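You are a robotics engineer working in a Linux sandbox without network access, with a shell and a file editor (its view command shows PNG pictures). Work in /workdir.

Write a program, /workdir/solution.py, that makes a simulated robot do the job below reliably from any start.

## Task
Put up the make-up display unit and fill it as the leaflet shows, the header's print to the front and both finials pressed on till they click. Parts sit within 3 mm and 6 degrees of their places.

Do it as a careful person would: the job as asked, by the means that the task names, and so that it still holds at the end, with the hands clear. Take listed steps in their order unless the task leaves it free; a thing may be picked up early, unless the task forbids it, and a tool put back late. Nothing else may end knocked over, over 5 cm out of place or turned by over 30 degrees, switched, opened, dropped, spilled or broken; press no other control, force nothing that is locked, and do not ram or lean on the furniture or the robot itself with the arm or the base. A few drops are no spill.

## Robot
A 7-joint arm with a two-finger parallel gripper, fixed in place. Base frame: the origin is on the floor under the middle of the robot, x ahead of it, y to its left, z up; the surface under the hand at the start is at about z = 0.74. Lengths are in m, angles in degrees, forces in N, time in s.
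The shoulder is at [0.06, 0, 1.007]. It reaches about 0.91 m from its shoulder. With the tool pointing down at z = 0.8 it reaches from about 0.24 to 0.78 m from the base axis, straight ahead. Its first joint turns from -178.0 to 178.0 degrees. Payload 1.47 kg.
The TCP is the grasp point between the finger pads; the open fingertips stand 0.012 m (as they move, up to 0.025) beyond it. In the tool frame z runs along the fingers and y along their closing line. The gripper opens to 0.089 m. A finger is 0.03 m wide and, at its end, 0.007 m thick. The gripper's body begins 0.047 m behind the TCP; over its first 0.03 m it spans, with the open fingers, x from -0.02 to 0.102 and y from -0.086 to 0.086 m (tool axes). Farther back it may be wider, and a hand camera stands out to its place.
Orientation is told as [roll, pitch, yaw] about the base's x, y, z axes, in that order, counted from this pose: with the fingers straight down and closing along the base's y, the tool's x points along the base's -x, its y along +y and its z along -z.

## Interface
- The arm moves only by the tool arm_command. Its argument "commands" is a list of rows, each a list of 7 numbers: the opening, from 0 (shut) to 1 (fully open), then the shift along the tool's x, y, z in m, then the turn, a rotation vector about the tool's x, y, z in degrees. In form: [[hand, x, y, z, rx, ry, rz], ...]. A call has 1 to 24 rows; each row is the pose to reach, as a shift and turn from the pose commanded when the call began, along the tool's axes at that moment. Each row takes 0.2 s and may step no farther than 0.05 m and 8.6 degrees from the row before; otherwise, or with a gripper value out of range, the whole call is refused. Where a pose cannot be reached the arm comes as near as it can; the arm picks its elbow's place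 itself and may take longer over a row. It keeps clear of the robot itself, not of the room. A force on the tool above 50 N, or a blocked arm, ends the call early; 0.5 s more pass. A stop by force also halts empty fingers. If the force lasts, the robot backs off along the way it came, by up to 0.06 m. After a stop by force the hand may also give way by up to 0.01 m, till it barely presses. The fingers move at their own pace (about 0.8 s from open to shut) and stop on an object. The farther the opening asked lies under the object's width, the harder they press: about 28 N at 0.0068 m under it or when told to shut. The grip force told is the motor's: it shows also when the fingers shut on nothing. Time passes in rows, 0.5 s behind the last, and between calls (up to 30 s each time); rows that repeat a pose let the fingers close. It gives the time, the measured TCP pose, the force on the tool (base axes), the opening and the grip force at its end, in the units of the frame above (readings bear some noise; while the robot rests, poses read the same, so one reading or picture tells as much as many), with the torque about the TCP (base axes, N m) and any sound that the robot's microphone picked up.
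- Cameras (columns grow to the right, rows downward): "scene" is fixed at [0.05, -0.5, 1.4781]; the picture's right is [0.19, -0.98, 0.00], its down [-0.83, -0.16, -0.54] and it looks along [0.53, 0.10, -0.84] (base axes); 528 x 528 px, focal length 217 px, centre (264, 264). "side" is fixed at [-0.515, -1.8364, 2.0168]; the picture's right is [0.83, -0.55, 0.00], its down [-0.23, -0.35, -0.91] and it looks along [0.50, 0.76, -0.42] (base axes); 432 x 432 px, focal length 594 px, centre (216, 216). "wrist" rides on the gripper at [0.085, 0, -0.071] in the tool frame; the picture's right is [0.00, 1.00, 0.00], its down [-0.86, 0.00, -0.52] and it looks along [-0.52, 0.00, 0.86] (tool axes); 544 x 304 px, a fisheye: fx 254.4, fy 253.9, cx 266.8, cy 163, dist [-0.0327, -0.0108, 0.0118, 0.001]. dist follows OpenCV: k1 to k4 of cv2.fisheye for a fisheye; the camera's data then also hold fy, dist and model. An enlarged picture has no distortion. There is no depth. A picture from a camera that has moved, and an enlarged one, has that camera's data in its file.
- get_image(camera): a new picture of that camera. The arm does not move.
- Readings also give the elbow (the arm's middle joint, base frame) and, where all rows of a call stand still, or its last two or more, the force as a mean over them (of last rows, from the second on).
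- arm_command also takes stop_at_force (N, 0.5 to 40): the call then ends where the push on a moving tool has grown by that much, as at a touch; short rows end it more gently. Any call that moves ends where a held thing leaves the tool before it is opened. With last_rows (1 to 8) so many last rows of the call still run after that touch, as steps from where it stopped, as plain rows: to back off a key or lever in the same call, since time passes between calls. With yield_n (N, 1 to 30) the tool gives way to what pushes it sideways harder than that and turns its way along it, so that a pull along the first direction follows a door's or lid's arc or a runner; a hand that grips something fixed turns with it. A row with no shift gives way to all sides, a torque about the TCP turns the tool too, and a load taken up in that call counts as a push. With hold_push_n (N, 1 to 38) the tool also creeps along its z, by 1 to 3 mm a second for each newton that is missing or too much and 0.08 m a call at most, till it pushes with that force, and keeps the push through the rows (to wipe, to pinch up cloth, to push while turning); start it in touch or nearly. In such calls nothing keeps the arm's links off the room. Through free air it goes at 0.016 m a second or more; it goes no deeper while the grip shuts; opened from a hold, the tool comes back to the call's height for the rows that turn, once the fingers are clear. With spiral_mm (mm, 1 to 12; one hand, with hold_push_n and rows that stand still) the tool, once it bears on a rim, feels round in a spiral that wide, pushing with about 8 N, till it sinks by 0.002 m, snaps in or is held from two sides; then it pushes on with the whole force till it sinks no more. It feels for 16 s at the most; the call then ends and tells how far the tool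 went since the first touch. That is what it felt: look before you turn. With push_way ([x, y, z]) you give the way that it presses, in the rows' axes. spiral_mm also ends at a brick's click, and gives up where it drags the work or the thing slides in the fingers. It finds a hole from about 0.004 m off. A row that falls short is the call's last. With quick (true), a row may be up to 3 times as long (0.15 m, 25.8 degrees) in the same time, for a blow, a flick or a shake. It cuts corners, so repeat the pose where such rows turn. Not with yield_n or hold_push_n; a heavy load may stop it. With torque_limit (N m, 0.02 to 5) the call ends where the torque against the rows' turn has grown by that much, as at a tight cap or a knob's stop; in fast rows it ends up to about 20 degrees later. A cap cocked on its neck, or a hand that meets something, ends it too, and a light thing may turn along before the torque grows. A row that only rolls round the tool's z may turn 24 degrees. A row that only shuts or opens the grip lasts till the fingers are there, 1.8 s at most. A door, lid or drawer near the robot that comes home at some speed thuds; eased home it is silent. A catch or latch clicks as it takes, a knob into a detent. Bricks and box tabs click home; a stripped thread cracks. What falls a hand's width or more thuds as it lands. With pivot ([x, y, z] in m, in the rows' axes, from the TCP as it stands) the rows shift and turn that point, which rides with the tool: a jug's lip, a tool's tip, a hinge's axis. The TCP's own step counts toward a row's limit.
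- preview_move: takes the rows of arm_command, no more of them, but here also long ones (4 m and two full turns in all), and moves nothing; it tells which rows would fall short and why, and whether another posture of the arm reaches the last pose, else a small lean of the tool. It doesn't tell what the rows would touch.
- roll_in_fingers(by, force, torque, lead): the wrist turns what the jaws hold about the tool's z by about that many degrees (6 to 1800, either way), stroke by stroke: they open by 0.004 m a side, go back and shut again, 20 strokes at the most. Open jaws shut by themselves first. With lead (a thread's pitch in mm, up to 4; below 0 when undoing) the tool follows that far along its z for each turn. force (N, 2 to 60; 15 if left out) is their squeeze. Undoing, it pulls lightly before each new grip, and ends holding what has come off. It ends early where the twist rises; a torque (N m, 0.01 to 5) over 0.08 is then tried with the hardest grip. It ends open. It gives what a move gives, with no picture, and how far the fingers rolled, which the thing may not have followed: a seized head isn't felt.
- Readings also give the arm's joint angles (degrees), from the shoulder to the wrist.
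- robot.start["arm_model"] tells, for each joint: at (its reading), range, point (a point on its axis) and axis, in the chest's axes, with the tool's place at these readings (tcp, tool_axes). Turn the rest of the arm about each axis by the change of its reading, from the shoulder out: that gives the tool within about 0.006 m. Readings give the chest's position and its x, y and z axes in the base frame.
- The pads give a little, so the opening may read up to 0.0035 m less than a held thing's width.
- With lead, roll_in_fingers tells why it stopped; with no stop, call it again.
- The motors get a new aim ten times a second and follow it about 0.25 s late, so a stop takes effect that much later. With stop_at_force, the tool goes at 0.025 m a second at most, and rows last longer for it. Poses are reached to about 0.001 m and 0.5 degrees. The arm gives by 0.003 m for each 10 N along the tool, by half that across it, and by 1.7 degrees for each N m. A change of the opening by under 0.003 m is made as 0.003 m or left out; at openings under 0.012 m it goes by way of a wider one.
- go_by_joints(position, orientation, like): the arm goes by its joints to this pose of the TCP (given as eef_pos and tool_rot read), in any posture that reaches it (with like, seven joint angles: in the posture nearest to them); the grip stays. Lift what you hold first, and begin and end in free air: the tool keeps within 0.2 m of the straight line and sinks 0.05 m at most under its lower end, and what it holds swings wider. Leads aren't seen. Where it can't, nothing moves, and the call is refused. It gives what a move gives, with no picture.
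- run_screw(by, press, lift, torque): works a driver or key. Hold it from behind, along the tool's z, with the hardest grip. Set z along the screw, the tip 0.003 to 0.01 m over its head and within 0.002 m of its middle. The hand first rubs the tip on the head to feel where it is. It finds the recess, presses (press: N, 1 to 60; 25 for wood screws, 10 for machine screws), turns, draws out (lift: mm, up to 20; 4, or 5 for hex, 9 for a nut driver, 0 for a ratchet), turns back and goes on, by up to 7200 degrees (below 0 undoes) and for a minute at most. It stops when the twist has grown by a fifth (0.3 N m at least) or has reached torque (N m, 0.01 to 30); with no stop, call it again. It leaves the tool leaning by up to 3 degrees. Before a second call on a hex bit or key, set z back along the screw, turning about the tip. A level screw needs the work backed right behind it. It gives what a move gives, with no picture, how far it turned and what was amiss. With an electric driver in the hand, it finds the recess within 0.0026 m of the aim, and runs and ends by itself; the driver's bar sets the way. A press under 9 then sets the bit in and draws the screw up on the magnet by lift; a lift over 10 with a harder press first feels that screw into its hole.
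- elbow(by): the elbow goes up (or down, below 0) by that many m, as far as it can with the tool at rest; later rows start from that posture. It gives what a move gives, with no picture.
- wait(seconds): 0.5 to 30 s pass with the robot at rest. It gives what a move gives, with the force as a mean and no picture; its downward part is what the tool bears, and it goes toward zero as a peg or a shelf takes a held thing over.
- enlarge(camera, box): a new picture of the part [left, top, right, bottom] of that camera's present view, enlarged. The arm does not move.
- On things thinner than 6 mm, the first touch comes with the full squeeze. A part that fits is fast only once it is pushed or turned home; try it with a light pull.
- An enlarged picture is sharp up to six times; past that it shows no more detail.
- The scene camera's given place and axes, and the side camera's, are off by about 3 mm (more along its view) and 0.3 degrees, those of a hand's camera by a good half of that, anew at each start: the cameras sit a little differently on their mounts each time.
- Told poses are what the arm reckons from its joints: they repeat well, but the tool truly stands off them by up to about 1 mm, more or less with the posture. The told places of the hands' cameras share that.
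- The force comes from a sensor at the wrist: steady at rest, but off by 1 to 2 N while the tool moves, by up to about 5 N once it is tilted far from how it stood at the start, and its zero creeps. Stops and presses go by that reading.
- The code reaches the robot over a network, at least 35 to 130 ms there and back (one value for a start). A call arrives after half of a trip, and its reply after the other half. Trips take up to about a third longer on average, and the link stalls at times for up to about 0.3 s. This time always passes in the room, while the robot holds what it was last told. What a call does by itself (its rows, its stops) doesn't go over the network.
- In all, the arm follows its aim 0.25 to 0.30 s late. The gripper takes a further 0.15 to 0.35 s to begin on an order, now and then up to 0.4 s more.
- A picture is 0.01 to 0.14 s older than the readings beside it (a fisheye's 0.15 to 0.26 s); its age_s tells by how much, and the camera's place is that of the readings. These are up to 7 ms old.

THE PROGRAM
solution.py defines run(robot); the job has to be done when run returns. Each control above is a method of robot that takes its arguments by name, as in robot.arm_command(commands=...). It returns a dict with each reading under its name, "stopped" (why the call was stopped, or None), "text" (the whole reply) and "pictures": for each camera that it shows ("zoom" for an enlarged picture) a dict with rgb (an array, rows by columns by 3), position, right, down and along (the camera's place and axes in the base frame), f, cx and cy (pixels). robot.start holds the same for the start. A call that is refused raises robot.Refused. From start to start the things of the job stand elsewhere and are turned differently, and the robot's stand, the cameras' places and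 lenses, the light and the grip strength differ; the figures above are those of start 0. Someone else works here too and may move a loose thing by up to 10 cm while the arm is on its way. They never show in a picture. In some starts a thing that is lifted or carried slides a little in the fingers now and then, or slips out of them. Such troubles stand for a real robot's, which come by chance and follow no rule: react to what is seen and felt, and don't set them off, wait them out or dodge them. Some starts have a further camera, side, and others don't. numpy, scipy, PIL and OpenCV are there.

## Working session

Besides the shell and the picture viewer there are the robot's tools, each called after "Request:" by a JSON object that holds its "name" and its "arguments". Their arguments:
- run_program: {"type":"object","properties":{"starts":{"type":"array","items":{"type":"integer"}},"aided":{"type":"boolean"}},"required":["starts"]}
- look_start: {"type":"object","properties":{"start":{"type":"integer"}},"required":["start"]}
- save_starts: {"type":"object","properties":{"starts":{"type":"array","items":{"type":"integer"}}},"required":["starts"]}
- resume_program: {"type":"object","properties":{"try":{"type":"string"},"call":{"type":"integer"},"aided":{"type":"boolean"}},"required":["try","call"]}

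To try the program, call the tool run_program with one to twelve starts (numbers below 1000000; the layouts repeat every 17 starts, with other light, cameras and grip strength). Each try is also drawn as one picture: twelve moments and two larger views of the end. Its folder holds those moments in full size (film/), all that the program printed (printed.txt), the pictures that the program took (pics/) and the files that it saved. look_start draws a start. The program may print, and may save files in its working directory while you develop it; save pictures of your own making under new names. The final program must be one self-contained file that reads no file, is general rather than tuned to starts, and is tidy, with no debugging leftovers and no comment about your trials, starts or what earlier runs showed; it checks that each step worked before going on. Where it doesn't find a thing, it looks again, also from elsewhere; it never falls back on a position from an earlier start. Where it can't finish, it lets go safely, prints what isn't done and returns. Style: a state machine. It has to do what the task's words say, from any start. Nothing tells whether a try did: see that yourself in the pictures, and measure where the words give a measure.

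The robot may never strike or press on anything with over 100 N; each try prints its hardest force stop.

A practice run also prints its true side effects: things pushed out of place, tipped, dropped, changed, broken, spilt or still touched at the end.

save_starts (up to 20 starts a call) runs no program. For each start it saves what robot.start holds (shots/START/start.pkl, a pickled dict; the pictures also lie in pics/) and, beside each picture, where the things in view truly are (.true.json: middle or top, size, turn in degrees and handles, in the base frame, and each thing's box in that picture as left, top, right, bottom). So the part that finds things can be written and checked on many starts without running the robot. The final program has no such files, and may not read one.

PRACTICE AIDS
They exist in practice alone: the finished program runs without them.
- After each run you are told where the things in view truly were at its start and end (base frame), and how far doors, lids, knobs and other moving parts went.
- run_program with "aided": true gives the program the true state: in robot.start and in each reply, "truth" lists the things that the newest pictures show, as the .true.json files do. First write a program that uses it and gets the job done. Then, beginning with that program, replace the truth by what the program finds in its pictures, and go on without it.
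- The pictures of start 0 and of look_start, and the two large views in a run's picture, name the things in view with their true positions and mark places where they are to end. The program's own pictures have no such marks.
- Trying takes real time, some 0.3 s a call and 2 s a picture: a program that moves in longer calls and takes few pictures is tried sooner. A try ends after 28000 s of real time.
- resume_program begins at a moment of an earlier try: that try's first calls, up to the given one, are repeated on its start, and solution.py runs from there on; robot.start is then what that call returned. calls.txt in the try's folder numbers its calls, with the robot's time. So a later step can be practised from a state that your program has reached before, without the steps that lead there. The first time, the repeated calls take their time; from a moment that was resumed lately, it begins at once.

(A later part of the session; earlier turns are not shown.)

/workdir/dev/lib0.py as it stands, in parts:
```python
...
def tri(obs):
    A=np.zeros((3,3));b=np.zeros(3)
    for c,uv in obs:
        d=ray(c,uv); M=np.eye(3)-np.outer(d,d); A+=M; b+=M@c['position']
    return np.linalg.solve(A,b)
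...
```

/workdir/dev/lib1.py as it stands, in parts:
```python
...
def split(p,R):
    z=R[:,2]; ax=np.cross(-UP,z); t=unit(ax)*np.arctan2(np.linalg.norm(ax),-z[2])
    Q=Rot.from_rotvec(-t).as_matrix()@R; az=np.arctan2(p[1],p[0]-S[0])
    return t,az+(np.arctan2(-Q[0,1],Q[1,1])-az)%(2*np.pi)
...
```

```bash
cd /workdir; mkdir -p src; cat > src/10_geometry.py <<'E'
"""Puts up the make-up display unit and fills it as the leaflet shows.

Every thing on the table has a shape model. Things are found by colour in
several pictures of the wrist camera and placed exactly by fitting the model's
edges. Grasps and routes are planned against those models, and a state machine
takes the parts through the leaflet's steps, checking each one by eye.
"""
from collections import namedtuple

import cv2
import numpy as np
from scipy import ndimage
from scipy.spatial.transform import Rotation

# ------------------------------------------------------------------ geometry
# Poses are 4 x 4 matrices, lengths are in m, angles in degrees.

MM = 0.001
X, Y, Z = np.eye(3)


def unit(v):
    v = np.asarray(v, float)
    return v / np.maximum(np.linalg.norm(v, axis=-1, keepdims=True), 1e-12)


def dot(a, b):
    return np.sum(a * b, axis=-1)


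def pose(place=(0, 0, 0), axes=None):
    place = np.asarray(place, float)
    axes = np.eye(3) if axes is None else np.asarray(axes, float)
    out = np.zeros(np.broadcast_shapes(place.shape[:-1], axes.shape[:-2]) + (4, 4))
    out[..., :3, :3], out[..., :3, 3], out[..., 3, 3] = axes, place, 1
    return out


def turn(vector):
    """The pose that turns by a rotation vector."""
    return pose(axes=Rotation.from_rotvec(vector, degrees=True).as_matrix())


def turn_of(frame):
    return Rotation.from_matrix(frame[..., :3, :3]).as_rotvec(degrees=True)


def inverse(frame):
    axes = np.swapaxes(frame[..., :3, :3], -1, -2)
    return pose(-np.einsum("...ij,...j->...i", axes, frame[..., :3, 3]), axes)


def apply(frame, points):
    """Points (n, 3) carried by one pose, or by each of several."""
    return points @ np.swapaxes(frame[..., :3, :3], -1, -2) + frame[..., None, :3, 3]


def place_of(frame):
    return frame[..., :3, 3]


def shifted(frame, by):
    return pose(by) @ frame


def heading(angle):
    angle = np.radians(angle)
    return np.stack([np.cos(angle), np.sin(angle), 0 * angle], axis=-1)


def bearing(v):
    return np.degrees(np.arctan2(v[..., 1], v[..., 0]))


def angle_between(a, b):
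    return np.degrees(np.arccos(np.clip(dot(unit(a), unit(b)), -1, 1)))


def swing(a, b):
    """The shortest turn that takes direction a to direction b."""
    return unit(np.cross(a, b)) * angle_between(a, b)[..., None]


def apart(a, b):
    """How far two poses lie apart: (distance, angle)."""
    return (np.linalg.norm(place_of(a) - place_of(b), axis=-1),
            np.linalg.norm(turn_of(inverse(a) @ b), axis=-1))


def spread(half, step):
    """Evenly spread values inside -half..half, about one step apart."""
    count = max(1, int(round(2 * half / step + 0.01)))
    return ((np.arange(count) + 0.5) / count * 2 - 1) * half
E
cat > src/20_shapes.py <<'E'


# -------------------------------------------------------------------- shapes

Solid = namedtuple("Solid", "centre half round bevel paint")


class Shape:
    """Solids and edges of a thing, given in mm. Its origin is mid-foot, z is up."""

    def __init__(self, kind, step, symmetry):
        self.kind, self.step = kind, step * MM
        self.symmetry = symmetry  # equal turns about z; 0 for a round thing
        self.solids, self.tubes, self._edges = [], [], []

    def _edge(self, points, tangents, first, second, bevel, weight):
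        """Edge points with the normals of the two faces that meet there."""
        self._edges.append(np.hstack([
            np.broadcast_to(a, (len(points), np.shape(a)[-1]))
            for a in (points, tangents, first, second, [bevel * MM], [weight])]))

    def line(self, middle, tangent, half, first, second, bevel=0.0, weight=1.0):
        points = np.multiply(middle, MM) + spread(half * MM, self.step)[:, None] * tangent
        self._edge(points, tangent, first, second, bevel, weight)

    def ring(self, centre, radius, first, second, bevel=0.0, weight=1.0):
        """A level circle; the faces' normals are given as (outward, upward)."""
        out = heading(spread(180, np.degrees(self.step / (abs(radius) * MM))))
        self._edge((np.array(centre) + radius * out) * MM, np.cross(Z, out),
                   unit(first[0] * out + first[1] * Z), unit(second[0] * out + second[1] * Z),
                   bevel, weight)

    def frame(self, centre, size, first, second, bevel=0.0, weight=1.0, corner=1.5):
        """A level rectangle; the faces' normals are given as (outward, upward)."""
        for i, along in ((0, Y), (1, X)):
            for out in (np.eye(3)[i], -np.eye(3)[i]):
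                self.line(np.array(centre) + out * size[i] / 2, along, size[1 - i] / 2 - corner,
                          unit(first[0] * out + first[1] * Z), unit(second[0] * out + second[1] * Z),
                          bevel, weight)

    def solid(self, size, span, paint=None, at=(0, 0), bevel=0.0, round=False):
        self.solids.append(Solid(np.array([*at, np.mean(span)]) * MM,
                                 np.array([*size, span[1] - span[0]]) * MM / 2,
                                 round, bevel * MM, paint))

    def box(self, size, span, paint, at=(0, 0), bevel=0.5, corner=None, top=1.0, foot=0.5):
        corner = bevel if corner is None else corner
        self.solid(size, span, paint, at, corner)
        for sx in (-1, 1):
            for sy in (-1, 1):
                self.line([at[0] + sx * size[0] / 2, at[1] + sy * size[1] / 2, np.mean(span)], Z,
                          (span[1] - span[0]) / 2 - bevel - 0.5, sx * X, sy * Y, corner)
        for z, up, weight in ((span[1], 1, top), (span[0], -1, foot)):
            if weight:
                self.frame([*at, z], size, (1, 0), (0, up), bevel, weight, corner + 1)

    def cylinder(self, diameter, span, paint, bevel=0.5, top=1.0, foot=0.5):
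        self.solid((diameter, diameter), span, paint, bevel=bevel, round=True)
        half = (span[1] - span[0]) / 2 - bevel
        self.tubes.append((diameter / 2 * MM, np.mean(span) * MM + spread(half * MM, self.step)))
        for z, up, weight in ((span[1], 1, top), (span[0], -1, foot)):
            if weight:
                self.ring([0, 0, z], diameter / 2, (1, 0), (0, up), bevel, weight)

    def done(self):
        self.edges = np.vstack(self._edges) if self._edges else np.zeros((0, 14))
        self.centres = np.array([s.centre for s in self.solids])
        self.halves = np.array([s.half for s in self.solids])
        self.rounds = np.array([s.round for s in self.solids])
        self.bevels = np.array([s.bevel for s in self.solids])
        low, high = (self.centres - self.halves).min(0), (self.centres + self.halves).max(0)
        self.middle, self.radius = (low + high) / 2, np.linalg.norm(high - low) / 2
        self.height = high[2]
        return self

    def outline(self, eye):
        """Edge points as seen from eye (own axes): points, tangents, weights."""
        points, tangents, first, second = np.split(self.edges[:, :12], 4, axis=1)
        bevel, weight = self.edges[:, 12:13], self.edges[:, 13]
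        sight = unit(eye - points)
        facing = np.stack([dot(first, sight), dot(second, sight)])
        crease = facing.min(0) > 0
        diagonal = unit(first + second)
        across = unit(np.cross(tangents, sight))
        across *= np.sign(dot(across, diagonal))[:, None]
        points = points + bevel * (np.where(crease[:, None], diagonal, across) - first - second)
        soft = crease & (dot(first, second) < 0.99)
        weight = weight * (facing.max(0) > 0.08)
        weight = np.where(soft, weight * (facing.min(0) > 0.15) * 0.5 / (1 + bevel[:, 0] / MM), weight)
        parts = [(points, tangents, weight)]
        for radius, heights in self.tubes:
            off = np.hypot(*eye[:2])
            for side in (-1, 1):
                out = heading(bearing(eye) + side * np.degrees(np.arccos(radius / max(off, radius))))
                parts.append((radius * out + heights[:, None] * Z, np.tile(Z, (len(heights), 1)),
                              np.full(len(heights), float(off > 0.15 * abs(eye[2])))))
        return [np.concatenate(column) for column in zip(*parts)]

    def blocks(self, eye, points, grow):
        """Which points (own axes) this shape hides from the eye."""
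        start = (eye - self.centres)[:, None]
        way = points - eye + 1e-9
        half = self.halves[:, None] + grow
        a, b = (-half - start) / way, (half - start) / way
        enter, leave = np.minimum(a, b), np.maximum(a, b)
        if self.rounds.any():
            k = self.rounds
            flat = dot(way[:, :2], way[:, :2])
            mid = -dot(start[k][..., :2], way[:, :2]) / flat
            room = mid ** 2 - (dot(start[k][..., :2], start[k][..., :2]) - half[k][..., 0] ** 2) / flat
            reach = np.where(room > 0, np.sqrt(np.abs(room)), -1.0)
            enter[k, :, :2], leave[k, :, :2] = (mid - reach)[..., None], (mid + reach)[..., None]
        enter, leave = enter.max(-1), leave.min(-1)
        return ((enter < leave) & (enter < 1) & (leave > 0)).any(0)

    def distance(self, points):
        """Distance of points (own axes) from the shape; below 0 inside it."""
        best = np.full(points.shape[:-1], np.inf, points.dtype)
        for s in self.solids:
            d = np.abs(points - s.centre.astype(points.dtype))
            if s.round:
                d = np.stack([np.hypot(d[..., 0], d[..., 1]), d[..., 2]], -1)
            d -= (s.half[1:] if s.round else s.half).astype(points.dtype)
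            outside = np.maximum(d, 0)
            best = np.minimum(best, np.sqrt(dot(outside, outside)) + np.minimum(d.max(-1), 0))
        return best
E
cat > src/30_view.py <<'E'


# ------------------------------------------------------- the hand and its eye

FULL_OPENING = 0.089
CAMERA_MOUNT = pose([0.0851, 0.0006, -0.0704],
                    np.column_stack([Y, unit([-0.856, 0, -0.517]), unit([-0.517, 0, 0.856])]))


def fingertip(opening):
    """How far the fingertips stand beyond the TCP at this opening."""
    return np.sqrt(0.056 ** 2 - (opening / 2 - 0.0085) ** 2) - 0.031


def hand_shape(opening, with_camera=True):
    hand = Shape("hand", 5, 1)
    h, t = opening / 2 / MM, fingertip(opening) / MM

    def block(x, y, z):
        hand.solid((x[1] - x[0], abs(y[1] - y[0])), z, at=(np.mean(x), np.mean(y)))

    for s in (-1, 1):
        block((-15.5, 15.5), (s * h, s * (h + 7.3)), (t - 40, t - 2))
        block((-13.5, 13.5), (s * h, s * (h + 7.3)), (t - 10, t))
        block((-9, 9), (s * (h + 7), s * (h + 13.5)), (t - 42, t - 8))
        block((-14.5, 14.5), (s * (h + 2), s * (h + 18)), (-60, t - 39))
        block((-10, 10), (s * (h + 10), s * (h + 32)), (-70, t - 47))
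        block((-8, 8), (s * (h + 20), s * min(h + 51, 87)), (-80, t - 60))
    block((-24, 31), (-52, 52), (-65, -47))
    if with_camera:
        block((-31, 34), (-52, 52), (-100, -65))
        block((-40, 40), (-50, 50), (-300, -100))
        block((-53, -30), (-18, 18), (-122, -82))
        block((73, 109), (-17, 17), (-98, -64))
        block((35, 85), (-10, 10), (-122, -85))
    return hand.done()


class View:
    """A picture of the wrist camera, with the tool's pose when it was taken."""

    def __init__(self, picture, opening, mount):
        self.rgb = picture["rgb"]
        self.focal = np.array([picture["f"], picture.get("fy", picture["f"])])
        self.centre = np.array([picture["cx"], picture["cy"]]) - 0.5
        self.fisheye = picture.get("dist") if picture.get("model") == "fisheye" else None
        axes = np.column_stack([picture["right"], picture["down"], picture["along"]])
        told = pose(picture["position"], Rotation.from_matrix(axes).as_matrix())
        self.tool = told @ inverse(CAMERA_MOUNT)
        self.camera = self.tool @ mount
        self.hand = hand_shape(opening, with_camera=False)
        self.shade = cv2.GaussianBlur(np.log(self.rgb.astype(np.float32) + 40), (0, 0), 0.7)

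    @property
    def eye(self):
        return place_of(self.camera)

    def project(self, points):
        p = (points - self.eye) @ self.camera[:3, :3]
        if self.fisheye is None:
            scale = 1 / np.maximum(p[..., 2], 1e-4)
        else:
            r = np.hypot(p[..., 0], p[..., 1]) + 1e-9
            a = np.arctan2(r, p[..., 2])
            scale = a * np.polyval([*self.fisheye[::-1], 1], np.minimum(a, 1.5) ** 2) / r
        return self.centre + self.focal * p[..., :2] * scale[..., None]

    def rays(self, pixels):
        p = (pixels - self.centre) / self.focal
        if self.fisheye is None:
            ahead = np.ones(p.shape[:-1])
        else:
            bent = a = np.linalg.norm(p, axis=-1) + 1e-9
            for _ in range(6):
                a = bent / np.polyval([*self.fisheye[::-1], 1], a ** 2)
            ahead = bent / np.tan(a)
        return unit(np.concatenate([p, ahead[..., None]], -1)) @ self.camera[:3, :3].T

    def inside(self, pixels, border=3):
        ok = ((pixels > border) & (pixels < np.array(self.rgb.shape[1::-1]) - 1 - border)).all(-1)
        if self.fisheye is not None:
            ok &= np.linalg.norm(pixels - self.centre, axis=-1) < self.focal[0]
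        return ok

    def hidden(self, points, things, grow=0.0):
        """Which points the hand or one of the things hides."""
        out = np.zeros(len(points), bool)
        if not len(points):
            return out
        way = unit(points - self.eye)
        for shape, frame, margin in [(self.hand, self.tool, 1.5 * MM)] + [
                (t.shape, t.pose, grow) for t in things]:
            to = apply(frame, shape.middle[None])[0] - self.eye
            near = ~out & (dot(to, to) - np.maximum(way @ to, 0) ** 2 < (shape.radius + 0.003) ** 2)
            if near.any():
                back = inverse(frame)
                out[near] = shape.blocks(apply(back, self.eye[None])[0], apply(back, points[near]), margin)
        return out

    def sample(self, image, pixels):
        flat = pixels.reshape(-1, 2).astype(np.float32)
        rows = -(-len(flat) // 1024)
        grid = np.resize(flat, (rows, 1024, 2))
        values = cv2.remap(image, grid, None, cv2.INTER_LINEAR, borderMode=cv2.BORDER_REPLICATE)
        return values.reshape(rows * 1024, -1)[:len(flat)].reshape(pixels.shape[:-1] + image.shape[2:])


class Thing:
    def __init__(self, name, shape, frame, paint=None):
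        self.name, self.shape, self.pose, self.paint = name, shape, frame, paint

    def at(self, frame):
        return Thing(self.name, self.shape, frame, self.paint)

    @property
    def middle(self):
        return apply(self.pose, self.shape.middle[None])[0]

    @property
    def tilt(self):
        return float(angle_between(self.pose[:3, 2], Z))


# -------------------------------------------------------------- edge fitting

Match = namedtuple("Match", "index points normals offsets strength weight pixel")


def visible_outline(view, thing, others):
    """Indices of the thing's outline points that this view shows."""
    points, _, weight = thing.shape.outline(apply(inverse(thing.pose), view.eye[None])[0])
    world = apply(thing.pose, points)
    index = np.flatnonzero((weight > 0) & view.inside(view.project(world)))
    lifted = world[index] + unit(view.eye - world[index]) * 2.5 * MM
    keep = ~view.hidden(lifted, others)
    back = inverse(thing.pose)
    keep &= ~thing.shape.blocks(apply(back, view.eye[None])[0], apply(back, lifted),
                                -0.3 * MM - 0.3 * thing.shape.bevels[:, None, None])
    return index[keep]


def match_edges(view, thing, index, reach):
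    """Looks across each outline point for the picture's edge, up to reach away.

    Each match says that the point has to move by its offset along its normal.
    """
    points, tangents, weight = thing.shape.outline(apply(inverse(thing.pose), view.eye[None])[0])
    points, tangents = apply(thing.pose, points[index]), tangents[index] @ thing.pose[:3, :3].T
    normals = unit(np.cross(tangents, points - view.eye))
    here = view.project(points)
    along = view.project(points + tangents * MM) - here
    across = unit(along)[:, ::-1] * [1, -1]
    gain = dot(view.project(points + normals * MM) - here, across) / MM
    across, gain = across * np.sign(gain)[:, None], np.maximum(np.abs(gain), 1.0)
    stride = np.maximum(reach * gain / 10, 0.5)
    steps = np.arange(-12, 13)
    slide = np.array([-1, 0, 1]) * min(thing.shape.step / 3, 1.5 * MM) / MM
    pixels = (here[:, None, None] + (stride[:, None] * steps)[..., None, None] * across[:, None, None]
              + slide[:, None] * along[:, None, None])
    profile = view.sample(view.shade, pixels).mean(2)
    change = np.linalg.norm(profile[:, 2:] - profile[:, :-2], axis=-1) / np.minimum(stride, 1.5)[:, None]
    before, middle, after = change[:, :-2], change[:, 1:-1], change[:, 2:]
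    away = steps[2:-2] * stride[:, None] / np.maximum(reach * gain, 1.5)[:, None]
    merit = (middle >= before) * (middle >= after) * middle / (middle + 0.3) * np.exp(-1.2 * away ** 2)
    best = merit.argmax(1)
    rows = np.arange(len(best))
    a, b, c = before[rows, best], middle[rows, best], after[rows, best]
    shift = steps[2:-2][best] + np.clip(0.5 * (a - c) / np.minimum(a - 2 * b + c, -1e-6), -0.5, 0.5)
    strength = (merit[rows, best] > 0) * b ** 2 / (b ** 2 + 0.09 ** 2)
    return Match(index, points, normals, shift * stride / gain, strength, weight[index], 1 / gain)


def match_weights(match, scale):
    scale = np.maximum(scale, 0.7 * match.pixel)
    return (match.weight * match.strength / (1 + (match.offsets / scale) ** 2) ** 2
            / ((0.3 * MM) ** 2 + (0.6 * match.pixel) ** 2))


def nudged(frame, step, about):
    """The pose after a shift step[:3] and a turn step[3:] (radians) about a point."""
    return pose(about + step[:3]) @ turn(np.degrees(step[3:])) @ pose(-about) @ frame
E
cat > dev/common.py <<'E'
import pickle,glob,os,sys,time,json
_g=globals()
for f in sorted(glob.glob('/workdir/src/*.py')): exec(compile(open(f).read(),f,'exec'),_g)
np.set_printoptions(precision=4,suppress=True,linewidth=200)
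def overlay(view,things,others=(),scale=1,reach=None):
    im=cv2.resize(view.rgb,None,fx=scale,fy=scale,interpolation=cv2.INTER_CUBIC).copy()
    for t in things:
        idx=visible_outline(view,t,[o for o in list(things)+list(others) if o is not t])
        if not len(idx): continue
        m=match_edges(view,t,idx,reach or 0.001)
        for p,w,s,o,px in zip(view.project(m.points),m.weight,m.strength,m.offsets,m.pixel):
            good=s>0.3 and abs(o)<max(0.0006,px)
            cv2.circle(im,tuple(int(round(x*16)) for x in (p+0.5)*scale-0.5),int(12*max(1,scale*0.7)),(0,255,0) if good else (255,0,0),-1,cv2.LINE_AA,4)
    return im
def sheet(ims,path,cols=3):
    H=max(i.shape[0] for i in ims); W=max(i.shape[1] for i in ims); rows=-(-len(ims)//cols)
    M=np.zeros((H*rows,W*min(cols,len(ims)),3),np.uint8)
    for j,i in enumerate(ims): M[H*(j//cols):H*(j//cols)+i.shape[0],W*(j%cols):W*(j%cols)+i.shape[1]]=i
    cv2.imwrite(path,M[...,::-1])
E
cat > dev/calib.py <<'E'
exec(open('/workdir/dev/common.py').read())
o=pickle.load(open('/workdir/runs/006_start0/out.pkl','rb'))[0]
def views_of(n,mount): return [View(c,0.0888,mount) for k,c in o.items() if k.rsplit('_',1)[0]==n]
def shapefit(build,par,frames,viewsets,reaches,free_mount=False,mount=None,pervw=True,fixed=(),others=(),upright=True):
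    """joint fit of shape parameters, poses, optional mount, per-view offsets"""
    keys=[k for k in par if k not in fixed]; frames=list(frames)
    allv=[v for vs in viewsets for v in vs]
    voff=np.zeros((len(allv),3))
    for reach in reaches:
        sh=build(**par); sh2=[]
        for k in keys:
            p=dict(par); p[k]+=1e-4; sh2.append(build(**p))
        n=len(keys)+6*len(frames)+6+3*len(allv); A=np.zeros((n,n)); b=np.zeros(n); vi=0; res=[]
        for fi,vs in enumerate(viewsets):
            t=Thing('x',sh,frames[fi])
            for v in vs:
                idx=visible_outline(v,t,others)
                if len(idx):
                    m=match_edges(v,t,idx,reach); w=match_weights(m,reach/2.5); J=np.zeros((len(idx),n))
                    e=apply(inverse(t.pose),v.eye[None])[0]; P0=sh.outline(e)[0]
                    for j,s2 in enumerate(sh2):
                        P1=s2.outline(e)[0]
                        if len(P1)==len(P0): J[:,j]=dot((P1-P0)[idx]@t.pose[:3,:3].T,m.normals)/1e-4
                    c=len(keys)+6*fi; J[:,c:c+3]=m.normals; J[:,c+3:c+6]=np.cross(m.points-t.middle,m.normals)
                    c=len(keys)+6*len(frames); Rc=v.camera[:3,:3]
                    J[:,c:c+3]=-m.normals@Rc; J[:,c+3:c+6]=-np.cross(m.points-v.eye,m.normals)@Rc
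                    J[:,c+6+3*vi:c+9+3*vi]=-m.normals
                    A+=J.T@(J*w[:,None]); b+=J.T@(w*m.offsets); res.append(m.offsets[(m.strength>0.3)])
                vi+=1
        c=len(keys)+6*len(frames); d=np.zeros(n); d[:len(keys)]=1; d[len(keys):c]=np.tile([1e2]*3+([1e12,1e12,10] if upright else [10]*3),len(frames))
        d[c:c+6]=[1e4]*3+[1e4]*3 if free_mount else 1e16
        s=10/(0.0005)**2 if pervw else 1e16; d[c+6:]=s; b[c+6:]-=s*voff.ravel()
        x=np.linalg.solve(A+np.diag(d),b)
        for j,k in enumerate(keys): par[k]+=x[j]
        for fi in range(len(frames)): frames[fi]=nudged(frames[fi],x[len(keys)+6*fi:][:6],Thing('x',sh,frames[fi]).middle)
        mount=mount@pose(x[c:c+3])@turn(np.degrees(x[c+3:c+6])); voff+=x[c+6:].reshape(-1,3)
        for v,of in zip(allv,voff): v.camera=shifted(v.tool@mount,of)
    r=np.concatenate(res); print({k:round(float(v),2) for k,v in par.items()},'mad mm %.3f'%(np.median(np.abs(r))*1000),'voff rms',np.round(voff.std(0)*1000,2))
    for f in frames: print('  ',place_of(f),turn_of(f))
    return build(**par),frames,mount,voff
def base(W=266,y0=-95,y1=45,y2=95,h=22,H=46,px1=30,px2=90,py=-63.5,pr=19.5,bx=110,by=-3,br=15.5,sx=176.6,sy=36.6,syc=-3,kx=105,ky=70,kw=23.6,kd=19.6,W2=266,y1b=45):
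    s=Shape('base',6,1)
    s.box((W,y1-y0),(0,h),'white',(0,(y0+y1)/2),0.5,corner=5); s.box((W2,y2-y1b),(0,H),'black',(0,(y2+y1b)/2),0.7,corner=3)
    for x in (-px2,-px1,px1,px2): s.ring([x,py,h],pr,(-1,0),(0,1))
    for x in (-bx,bx): s.ring([x,by,h],br,(-1,0),(0,1))
    s.frame([0,syc,h],(sx,sy),(-1,0),(0,1))
    for x in (-kx,kx): s.frame([x,ky,H],(kw,kd),(-1,0),(0,1))
    return s.done()
import inspect
def defaults(f): return {k:float(v.default) for k,v in inspect.signature(f).parameters.items()}
if __name__=='__main__':
    vs=views_of('base',CAMERA_MOUNT); par=defaults(base)
    F=pose([0.548,-0.119,0.74])@turn([0,0,-90])
    sh,(F,),mount,vo=shapefit(base,par,[F],[vs],[0.005,0.004,0.003],True,CAMERA_MOUNT,False,fixed=list(par))
    sh,(F,),mount,vo=shapefit(base,par,[F],[vs],[0.003,0.003,0.002,0.002,0.0015,0.001,0.001,0.001],True,mount,True,fixed=['y0','H'])
    print(place_of(inverse(CAMERA_MOUNT)@mount),turn_of(inverse(CAMERA_MOUNT)@mount)); print(vo*1000)
    pickle.dump(mount,open('/workdir/dev/mount0.pkl','wb'))
    sheet([overlay(v,[Thing('b',sh,F)]) for v in vs[:6]],'/workdir/v/a.png')
E
python3 dev/calib.py
```

```text
{'W': 266.0, 'y0': -95.0, 'y1': 45.0, 'y2': 95.0, 'h': 22.0, 'H': 46.0, 'px1': 30.0, 'px2': 90.0, 'py': -63.5, 'pr': 19.5, 'bx': 110.0, 'by': -3.0, 'br': 15.5, 'sx': 176.6, 'sy': 36.6, 'syc': -3.0, 'kx': 105.0, 'ky': 70.0, 'kw': 23.6, 'kd': 19.6, 'W2': 266.0, 'y1b': 45.0} mad mm 0.379 voff rms [0. 0. 0.]
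   [ 0.5475 -0.119   0.7428] [ -0.       0.     -90.8106]
{'W': 268.33, 'y0': -95.0, 'y1': 46.12, 'y2': 96.5, 'h': 23.77, 'H': 46.0, 'px1': 30.23, 'px2': 90.72, 'py': -63.72, 'pr': 19.46, 'bx': 110.93, 'by': -3.23, 'br': 15.39, 'sx': 178.03, 'sy': 36.92, 'syc': -3.26, 'kx': 105.87, 'ky': 69.42, 'kw': 23.6, 'kd': 19.47, 'W2': 268.18, 'y1b': 46.11} mad mm 0.096 voff rms [0.08 0.19 0.22]
   [ 0.5472 -0.119   0.7415] [ -0.      -0.     -90.5298]
[ 0.0011  0.0009 -0.0055] [ 0.1097 -0.1358  0.1854]
[[ 0.0409 -0.0669  0.2445]
 [-0.0266  0.1634  0.2575]
 [-0.0709 -0.1317 -0.1737]
 [ 0.0501 -0.374   0.0835]
 [-0.0801  0.1388 -0.0947]
 [-0.0975  0.1929 -0.2486]
 [ 0.0295 -0.0998 -0.3179]
 [ 0.1547  0.1774  0.2495]]
```

View /workdir/v/a.png

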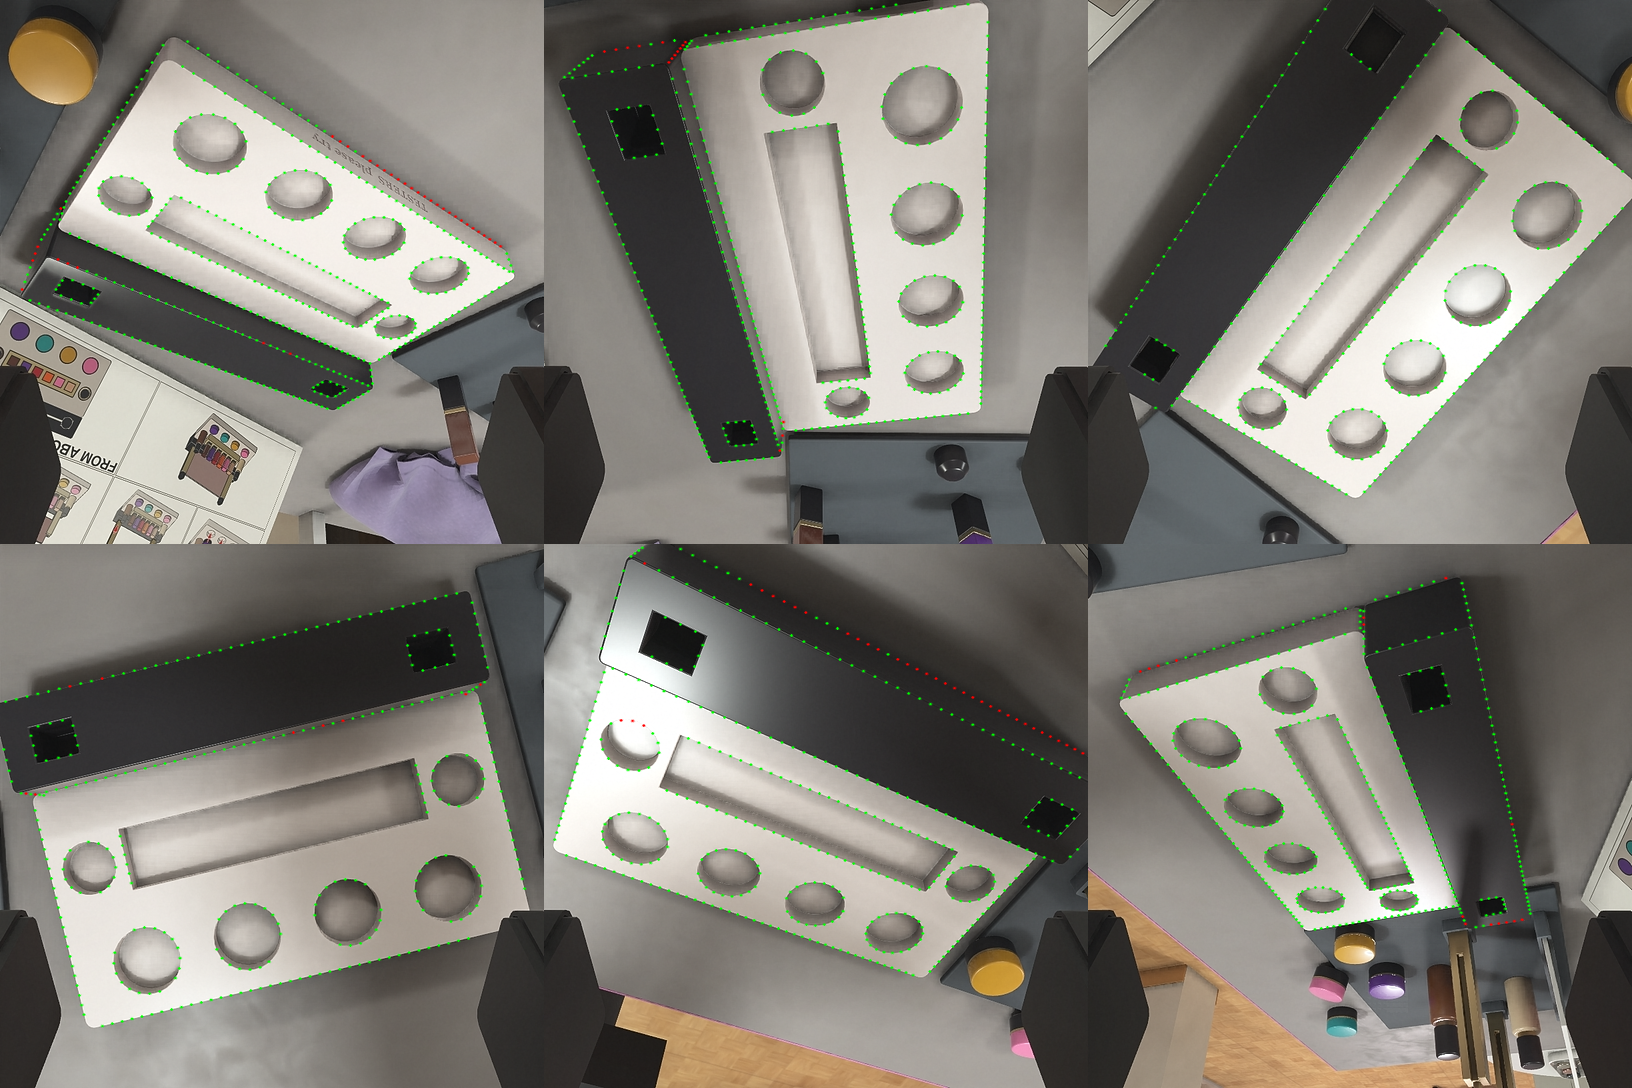

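```bash
cd /workdir; cat > dev/calib2.py <<'E'
exec(open('/workdir/dev/calib.py').read().split("if __name__")[0])
vs=views_of('base',CAMERA_MOUNT); par=defaults(base); par.update(h=24,ky=69,py=-63.5)
F=pose([0.5475,-0.119,0.74])@turn([0,0,-90.5])
sh,(F,),mount,vo=shapefit(base,par,[F],[vs],[0.005,0.004,0.003],True,CAMERA_MOUNT,False,fixed=list(par))
sh,(F,),mount,vo=shapefit(base,par,[F],[vs],[0.003,0.003,0.002,0.002,0.0015,0.001,0.001,0.001],True,mount,True,fixed=['y0','H','px2','bx','kx'])
print('mount',place_of(inverse(CAMERA_MOUNT)@mount),turn_of(inverse(CAMERA_MOUNT)@mount))
pickle.dump(mount,open('/workdir/dev/mount0.pkl','wb'))
RE=[0.003,0.002,0.002,0.0015,0.001,0.001,0.0007,0.0007,0.0007]
ims=[]
def do(build,items,fixed=(),upright=True,show=(0,),pre=[0.005,0.004,0.003,0.003]):
    par=defaults(build); vss=[views_of(n,mount) for n,_ in items]
    sh,Fs,_,_=shapefit(build,par,[f for _,f in items],vss,pre,False,mount,False,fixed=list(par),upright=upright)
    sh,Fs,_,_=shapefit(build,par,Fs,vss,RE,False,mount,True,fixed=fixed,upright=upright)
    for j in show: ims.append(overlay(vss[0][j],[Thing('b',sh,Fs[0])]))
def lip(w=18.6,wb=18.6,H=74,z1=30,z2=33,bv=1.2,bb=1):
    s=Shape('l',3,4); s.box((wb,wb),(0,z1),'black',bevel=bb,top=0); s.box((w,w),(z2,H),'own',bevel=bv,foot=0)
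    s.frame([0,0,z1],(wb,wb),(1,0),(1,0),corner=2); s.frame([0,0,z2],(w,w),(1,0),(1,0),corner=2); return s.done()
do(lip,[('lip',pose([0.462,0.144,0.748])@turn([0,0,50])),('lip2',pose([0.444,0.26,0.748])@turn([0,0,124]))],fixed=['H'],show=(7,))
def pot(d=37,db=37,H=25,z1=12,z2=14,bv=1.5):
    s=Shape('p',3,0); s.cylinder(db,(0,z1),'black',bevel=1,top=0); s.cylinder(d,(z2,H),'own',bevel=bv,foot=0); s.ring([0,0,z1],db/2,(1,0),(1,0)); s.ring([0,0,z2],d/2,(1,0),(1,0)); return s.done()
do(pot,[('pot',pose([0.396,-0.493,0.74])),('pot2',pose([0.483,-0.292,0.748]))],fixed=['H'])
def bot(d=29,dc=22,H=88,z1=58,z2=61,bv=3,bc=1.5,bf=2):
    s=Shape('b',3,0); s.cylinder(d,(0,z1),'own',bevel=bv,foot=0); s.ring([0,0,0],d/2,(1,0),(0,-1),bf,0.5); s.cylinder(dc,(z2,H),'black',bevel=bc,foot=0);s.ring([0,0,z2],dc/2,(1,0),(1,0)); return s.done()
do(bot,[('bot',pose([0.54,-0.398,0.748]))],fixed=['H'])
def fin(d=24,z1=14,d2=16,z2=21,d3=8,z3=22.5):
    s=Shape('f',2.5,0); s.cylinder(d,(0,z1),'black',bevel=0.3,top=0); s.ring([0,0,z1],d/2,(1,0),(.85,.5)); s.ring([0,0,z2],d2/2,(.85,.5),(.25,1)); s.solid((d2,d2),(z1,z2),round=True); return s.done()
v=views_of('fin2',mount); 
from lib0 import tri
P=tri([(o['fin2_5'],(1421-1088,250)),(o['fin_8'],(701-544,225))]); print('fin',P)
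do(fin,[('fin2',pose([P[0],P[1],0.748]))],fixed=['d3','z3'],show=(4,7))
def rail(L=175,W=35,H=32,p1=14,p2=42,p3=70,a=20.5,b=20.5):
    s=Shape('r',4,2); s.box((L,W),(0,H),'brass',bevel=0.6,corner=1.5)
    for x in (p1,p2,p3,-p1,-p2,-p3): s.frame([x,0,H],(a,b),(-1,0),(0,1))
    return s.done()
do(rail,[('rail',pose([0.617,0.318,0.764])@turn([0,0,66])@turn([0,5,0])@pose([0,0,-0.016]))],fixed=[],upright=False,show=(2,))
def post(L=22,W=18,H=134,g=5.6,gd=6,pd=6.5,ph=141,gz=40):
    s=Shape('post',2.5,2); s.solid((L,W),(0,H)); 
    for sx in(-1,1):
        for sy in (-1,1):
            s.line([sx*L/2,sy*W/2,H/2+8],Z,H/2-9,sx*X,sy*Y,0.5); s.line([sx*L/2,sy*g/2,(H+gz)/2],Z,(H-gz)/2-1,sx*X,-sy*Y,0.3)
            s.line([sx*L/2,sy*5.9,H],Y,2.4,sx*X,Z,0.4); s.line([sx*8,sy*g/2,H],X,2.4,-sy*Y,Z,0.3)
        s.line([0,sx*W/2,H],X,10,sx*Y,Z,0.4); s.line([sx*(L/2-gd),0,H],Y,2.4,sx*X,Z,0.3); s.line([sx*L/2,0,gz],Y,2.4,sx*X,Z,0.3)
    s.cylinder(pd,(H,ph),'brass',bevel=1.2,foot=0); return s.done()
do(post,[('post',pose([0.576,-0.313,0.748])@turn([0,0,-89]))],fixed=['ph'],show=(1,))
def head(L=198,T=4,H=92):
    s=Shape('h',4,1); s.box((L,T),(14,H),'h',bevel=0.2,foot=0); return s.done()
do(head,[('head',pose([0.660,-0.412,0.748])@turn([0,0,-89]))],fixed=['H'],upright=False,show=(0,4))
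sheet(ims,'/workdir/v/a.png')
E
PYTHONPATH=dev python3 dev/calib2.py
```

```text
Traceback (most recent call last):
  File "/workdir/dev/calib2.py", line 1, in <module>
    exec(open('/workdir/dev/calib.py').read().split("if __name__")[0])
    ~~~~^^^^^^^^^^^^^^^^^^^^^^^^^^^^^^^^^^^^^^^^^^^^^^^^^^^^^^^^^^^^^^
  File "<string>", line 1, in <module>
  File "<string>", line 3, in <module>
  File "/workdir/src/10_geometry.py", line 10, in <module>
    import cv2
ModuleNotFoundError: No module named 'cv2'
```

View /workdir/v/a.png

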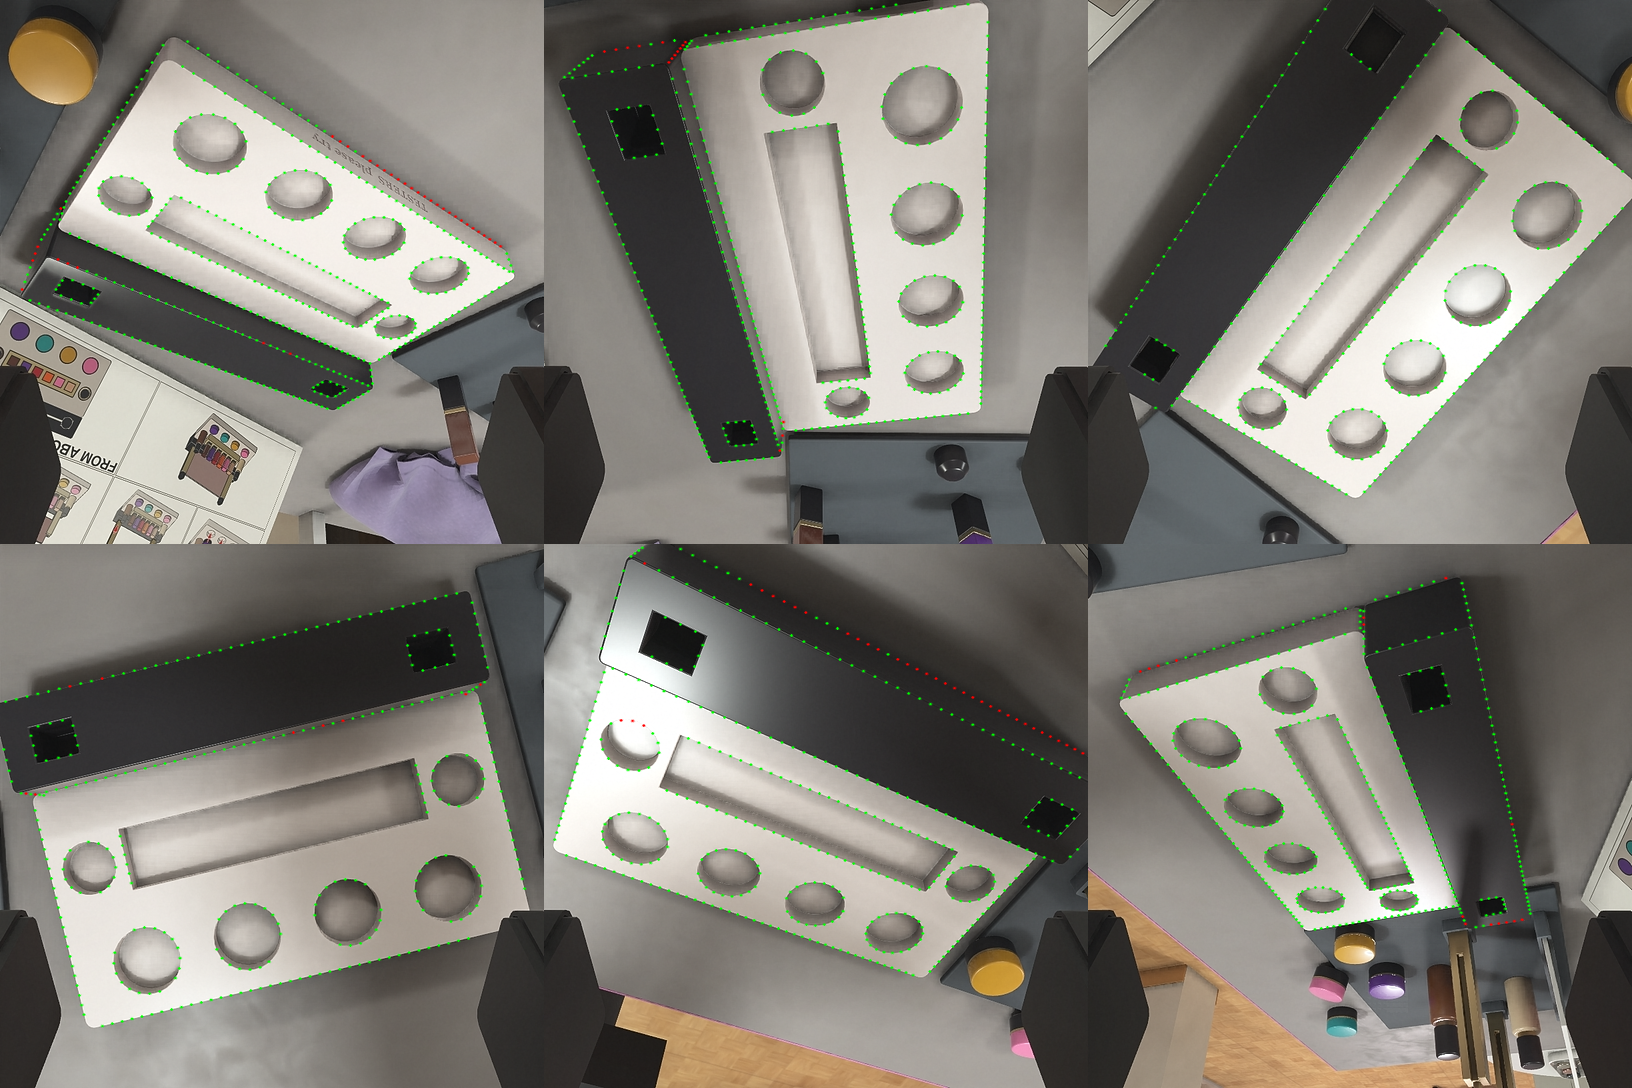

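```bash
cd /workdir; python3 dev/calib2.py
```

```text
{'W': 266.0, 'y0': -95.0, 'y1': 45.0, 'y2': 95.0, 'h': 24.0, 'H': 46.0, 'px1': 30.0, 'px2': 90.0, 'py': -63.5, 'pr': 19.5, 'bx': 110.0, 'by': -3.0, 'br': 15.5, 'sx': 176.6, 'sy': 36.6, 'syc': -3.0, 'kx': 105.0, 'ky': 69.0, 'kw': 23.6, 'kd': 19.6, 'W2': 266.0, 'y1b': 45.0} mad mm 0.296 voff rms [0. 0. 0.]
   [ 0.5476 -0.1191  0.7413] [ -0.      -0.     -90.5773]
{'W': 266.14, 'y0': -95.0, 'y1': 44.98, 'y2': 94.96, 'h': 23.97, 'H': 46.0, 'px1': 29.99, 'px2': 90.0, 'py': -63.97, 'pr': 19.31, 'bx': 110.0, 'by': -3.98, 'br': 15.27, 'sx': 176.57, 'sy': 36.62, 'syc': -4.0, 'kx': 105.0, 'ky': 68.1, 'kw': 23.4, 'kd': 19.33, 'W2': 266.01, 'y1b': 44.95} mad mm 0.098 voff rms [0.08 0.18 0.22]
   [ 0.5479 -0.119   0.7412] [ -0.      -0.     -90.5642]
mount [ 0.0012  0.0008 -0.0026] [ 0.1149 -0.1468  0.2199]
{'w': 18.6, 'wb': 18.6, 'H': 74.0, 'z1': 30.0, 'z2': 33.0, 'bv': 1.2, 'bb': 1.0} mad mm 0.274 voff rms [0. 0. 0.]
   [0.4615 0.1444 0.7498] [-0.     -0.     49.4082]
   [0.4437 0.2601 0.7498] [ -0.      -0.     124.2777]
{'w': 18.96, 'wb': 18.53, 'H': 74.0, 'z1': 31.11, 'z2': 34.98, 'bv': 1.52, 'bb': 0.62} mad mm 0.097 voff rms [0.11 0.09 0.08]
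   [0.4615 0.1444 0.7493] [-0.     -0.     49.8027]
   [0.4438 0.26   0.7492] [ -0.      -0.     124.1878]
{'d': 37.0, 'db': 37.0, 'H': 25.0, 'z1': 12.0, 'z2': 14.0, 'bv': 1.5} mad mm 0.233 voff rms [0. 0. 0.]
   [ 0.3964 -0.4924  0.7409] [-0.  0. -0.]
   [ 0.4839 -0.2914  0.7487] [ 0. -0. -0.]
{'d': 36.91, 'db': 36.7, 'H': 25.0, 'z1': 11.74, 'z2': 11.93, 'bv': 1.4} mad mm 0.088 voff rms [0.17 0.12 0.1 ]
   [ 0.3964 -0.4925  0.7413] [-0.  0.  0.]
   [ 0.4839 -0.2914  0.7488] [-0. -0. -0.]
{'d': 29.0, 'dc': 22.0, 'H': 88.0, 'z1': 58.0, 'z2': 61.0, 'bv': 3.0, 'bc': 1.5, 'bf': 2.0} mad mm 0.283 voff rms [0. 0. 0.]
   [ 0.5407 -0.3979  0.7491] [-0.     -0.     -0.0001]
{'d': 28.91, 'dc': 22.6, 'H': 88.0, 'z1': 57.66, 'z2': 60.6, 'bv': 4.66, 'bc': 2.26, 'bf': 0.36} mad mm 0.088 voff rms [0.11 0.09 0.07]
   [ 0.5407 -0.3979  0.7498] [-0.     -0.     -0.0001]
fin [0.403  0.1041 0.7607]
{'d': 24.0, 'z1': 14.0, 'd2': 16.0, 'z2': 21.0, 'd3': 8.0, 'z3': 22.5} mad mm 0.387 voff rms [0. 0. 0.]
   [0.4033 0.1007 0.7479] [-0.  0. -0.]
{'d': 24.57, 'z1': 14.43, 'd2': 15.75, 'z2': 19.49, 'd3': 8.0, 'z3': 22.5} mad mm 0.112 voff rms [0.11 0.08 0.07]
   [0.4033 0.1005 0.7487] [-0.  0. -0.]
{'L': 175.0, 'W': 35.0, 'H': 32.0, 'p1': 14.0, 'p2': 42.0, 'p3': 70.0, 'a': 20.5, 'b': 20.5} mad mm 0.201 voff rms [0. 0. 0.]
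   [0.6163 0.3172 0.7487] [-3.737   3.5377 65.4691]
{'L': 174.59, 'W': 34.92, 'H': 31.89, 'p1': 14.01, 'p2': 42.04, 'p3': 70.04, 'a': 21.02, 'b': 20.72} mad mm 0.090 voff rms [0.09 0.1  0.1 ]
   [0.6164 0.3173 0.7489] [-3.8223  3.5522 65.4634]
{'L': 22.0, 'W': 18.0, 'H': 134.0, 'g': 5.6, 'gd': 6.0, 'pd': 6.5, 'ph': 141.0, 'gz': 40.0} mad mm 0.235 voff rms [0. 0. 0.]
   [ 0.5769 -0.3125  0.75  ] [ -0.      -0.     -89.2739]
{'L': 21.7, 'W': 18.03, 'H': 135.0, 'g': 5.35, 'gd': 5.86, 'pd': 5.95, 'ph': 141.0, 'gz': 38.76} mad mm 0.121 voff rms [0.13 0.09 0.08]
   [ 0.5769 -0.3126  0.7492] [ -0.      -0.     -89.5611]
{'L': 198.0, 'T': 4.0, 'H': 92.0} mad mm 0.647 voff rms [0. 0. 0.]
   [ 0.6574 -0.4127  0.7523] [  0.621   -0.952  -89.5112]
{'L': 199.79, 'T': 1.99, 'H': 92.0} mad mm 0.329 voff rms [0.06 0.04 0.04]
   [ 0.6541 -0.4118  0.7537] [ -0.2116  -0.0072 -89.4779]
```

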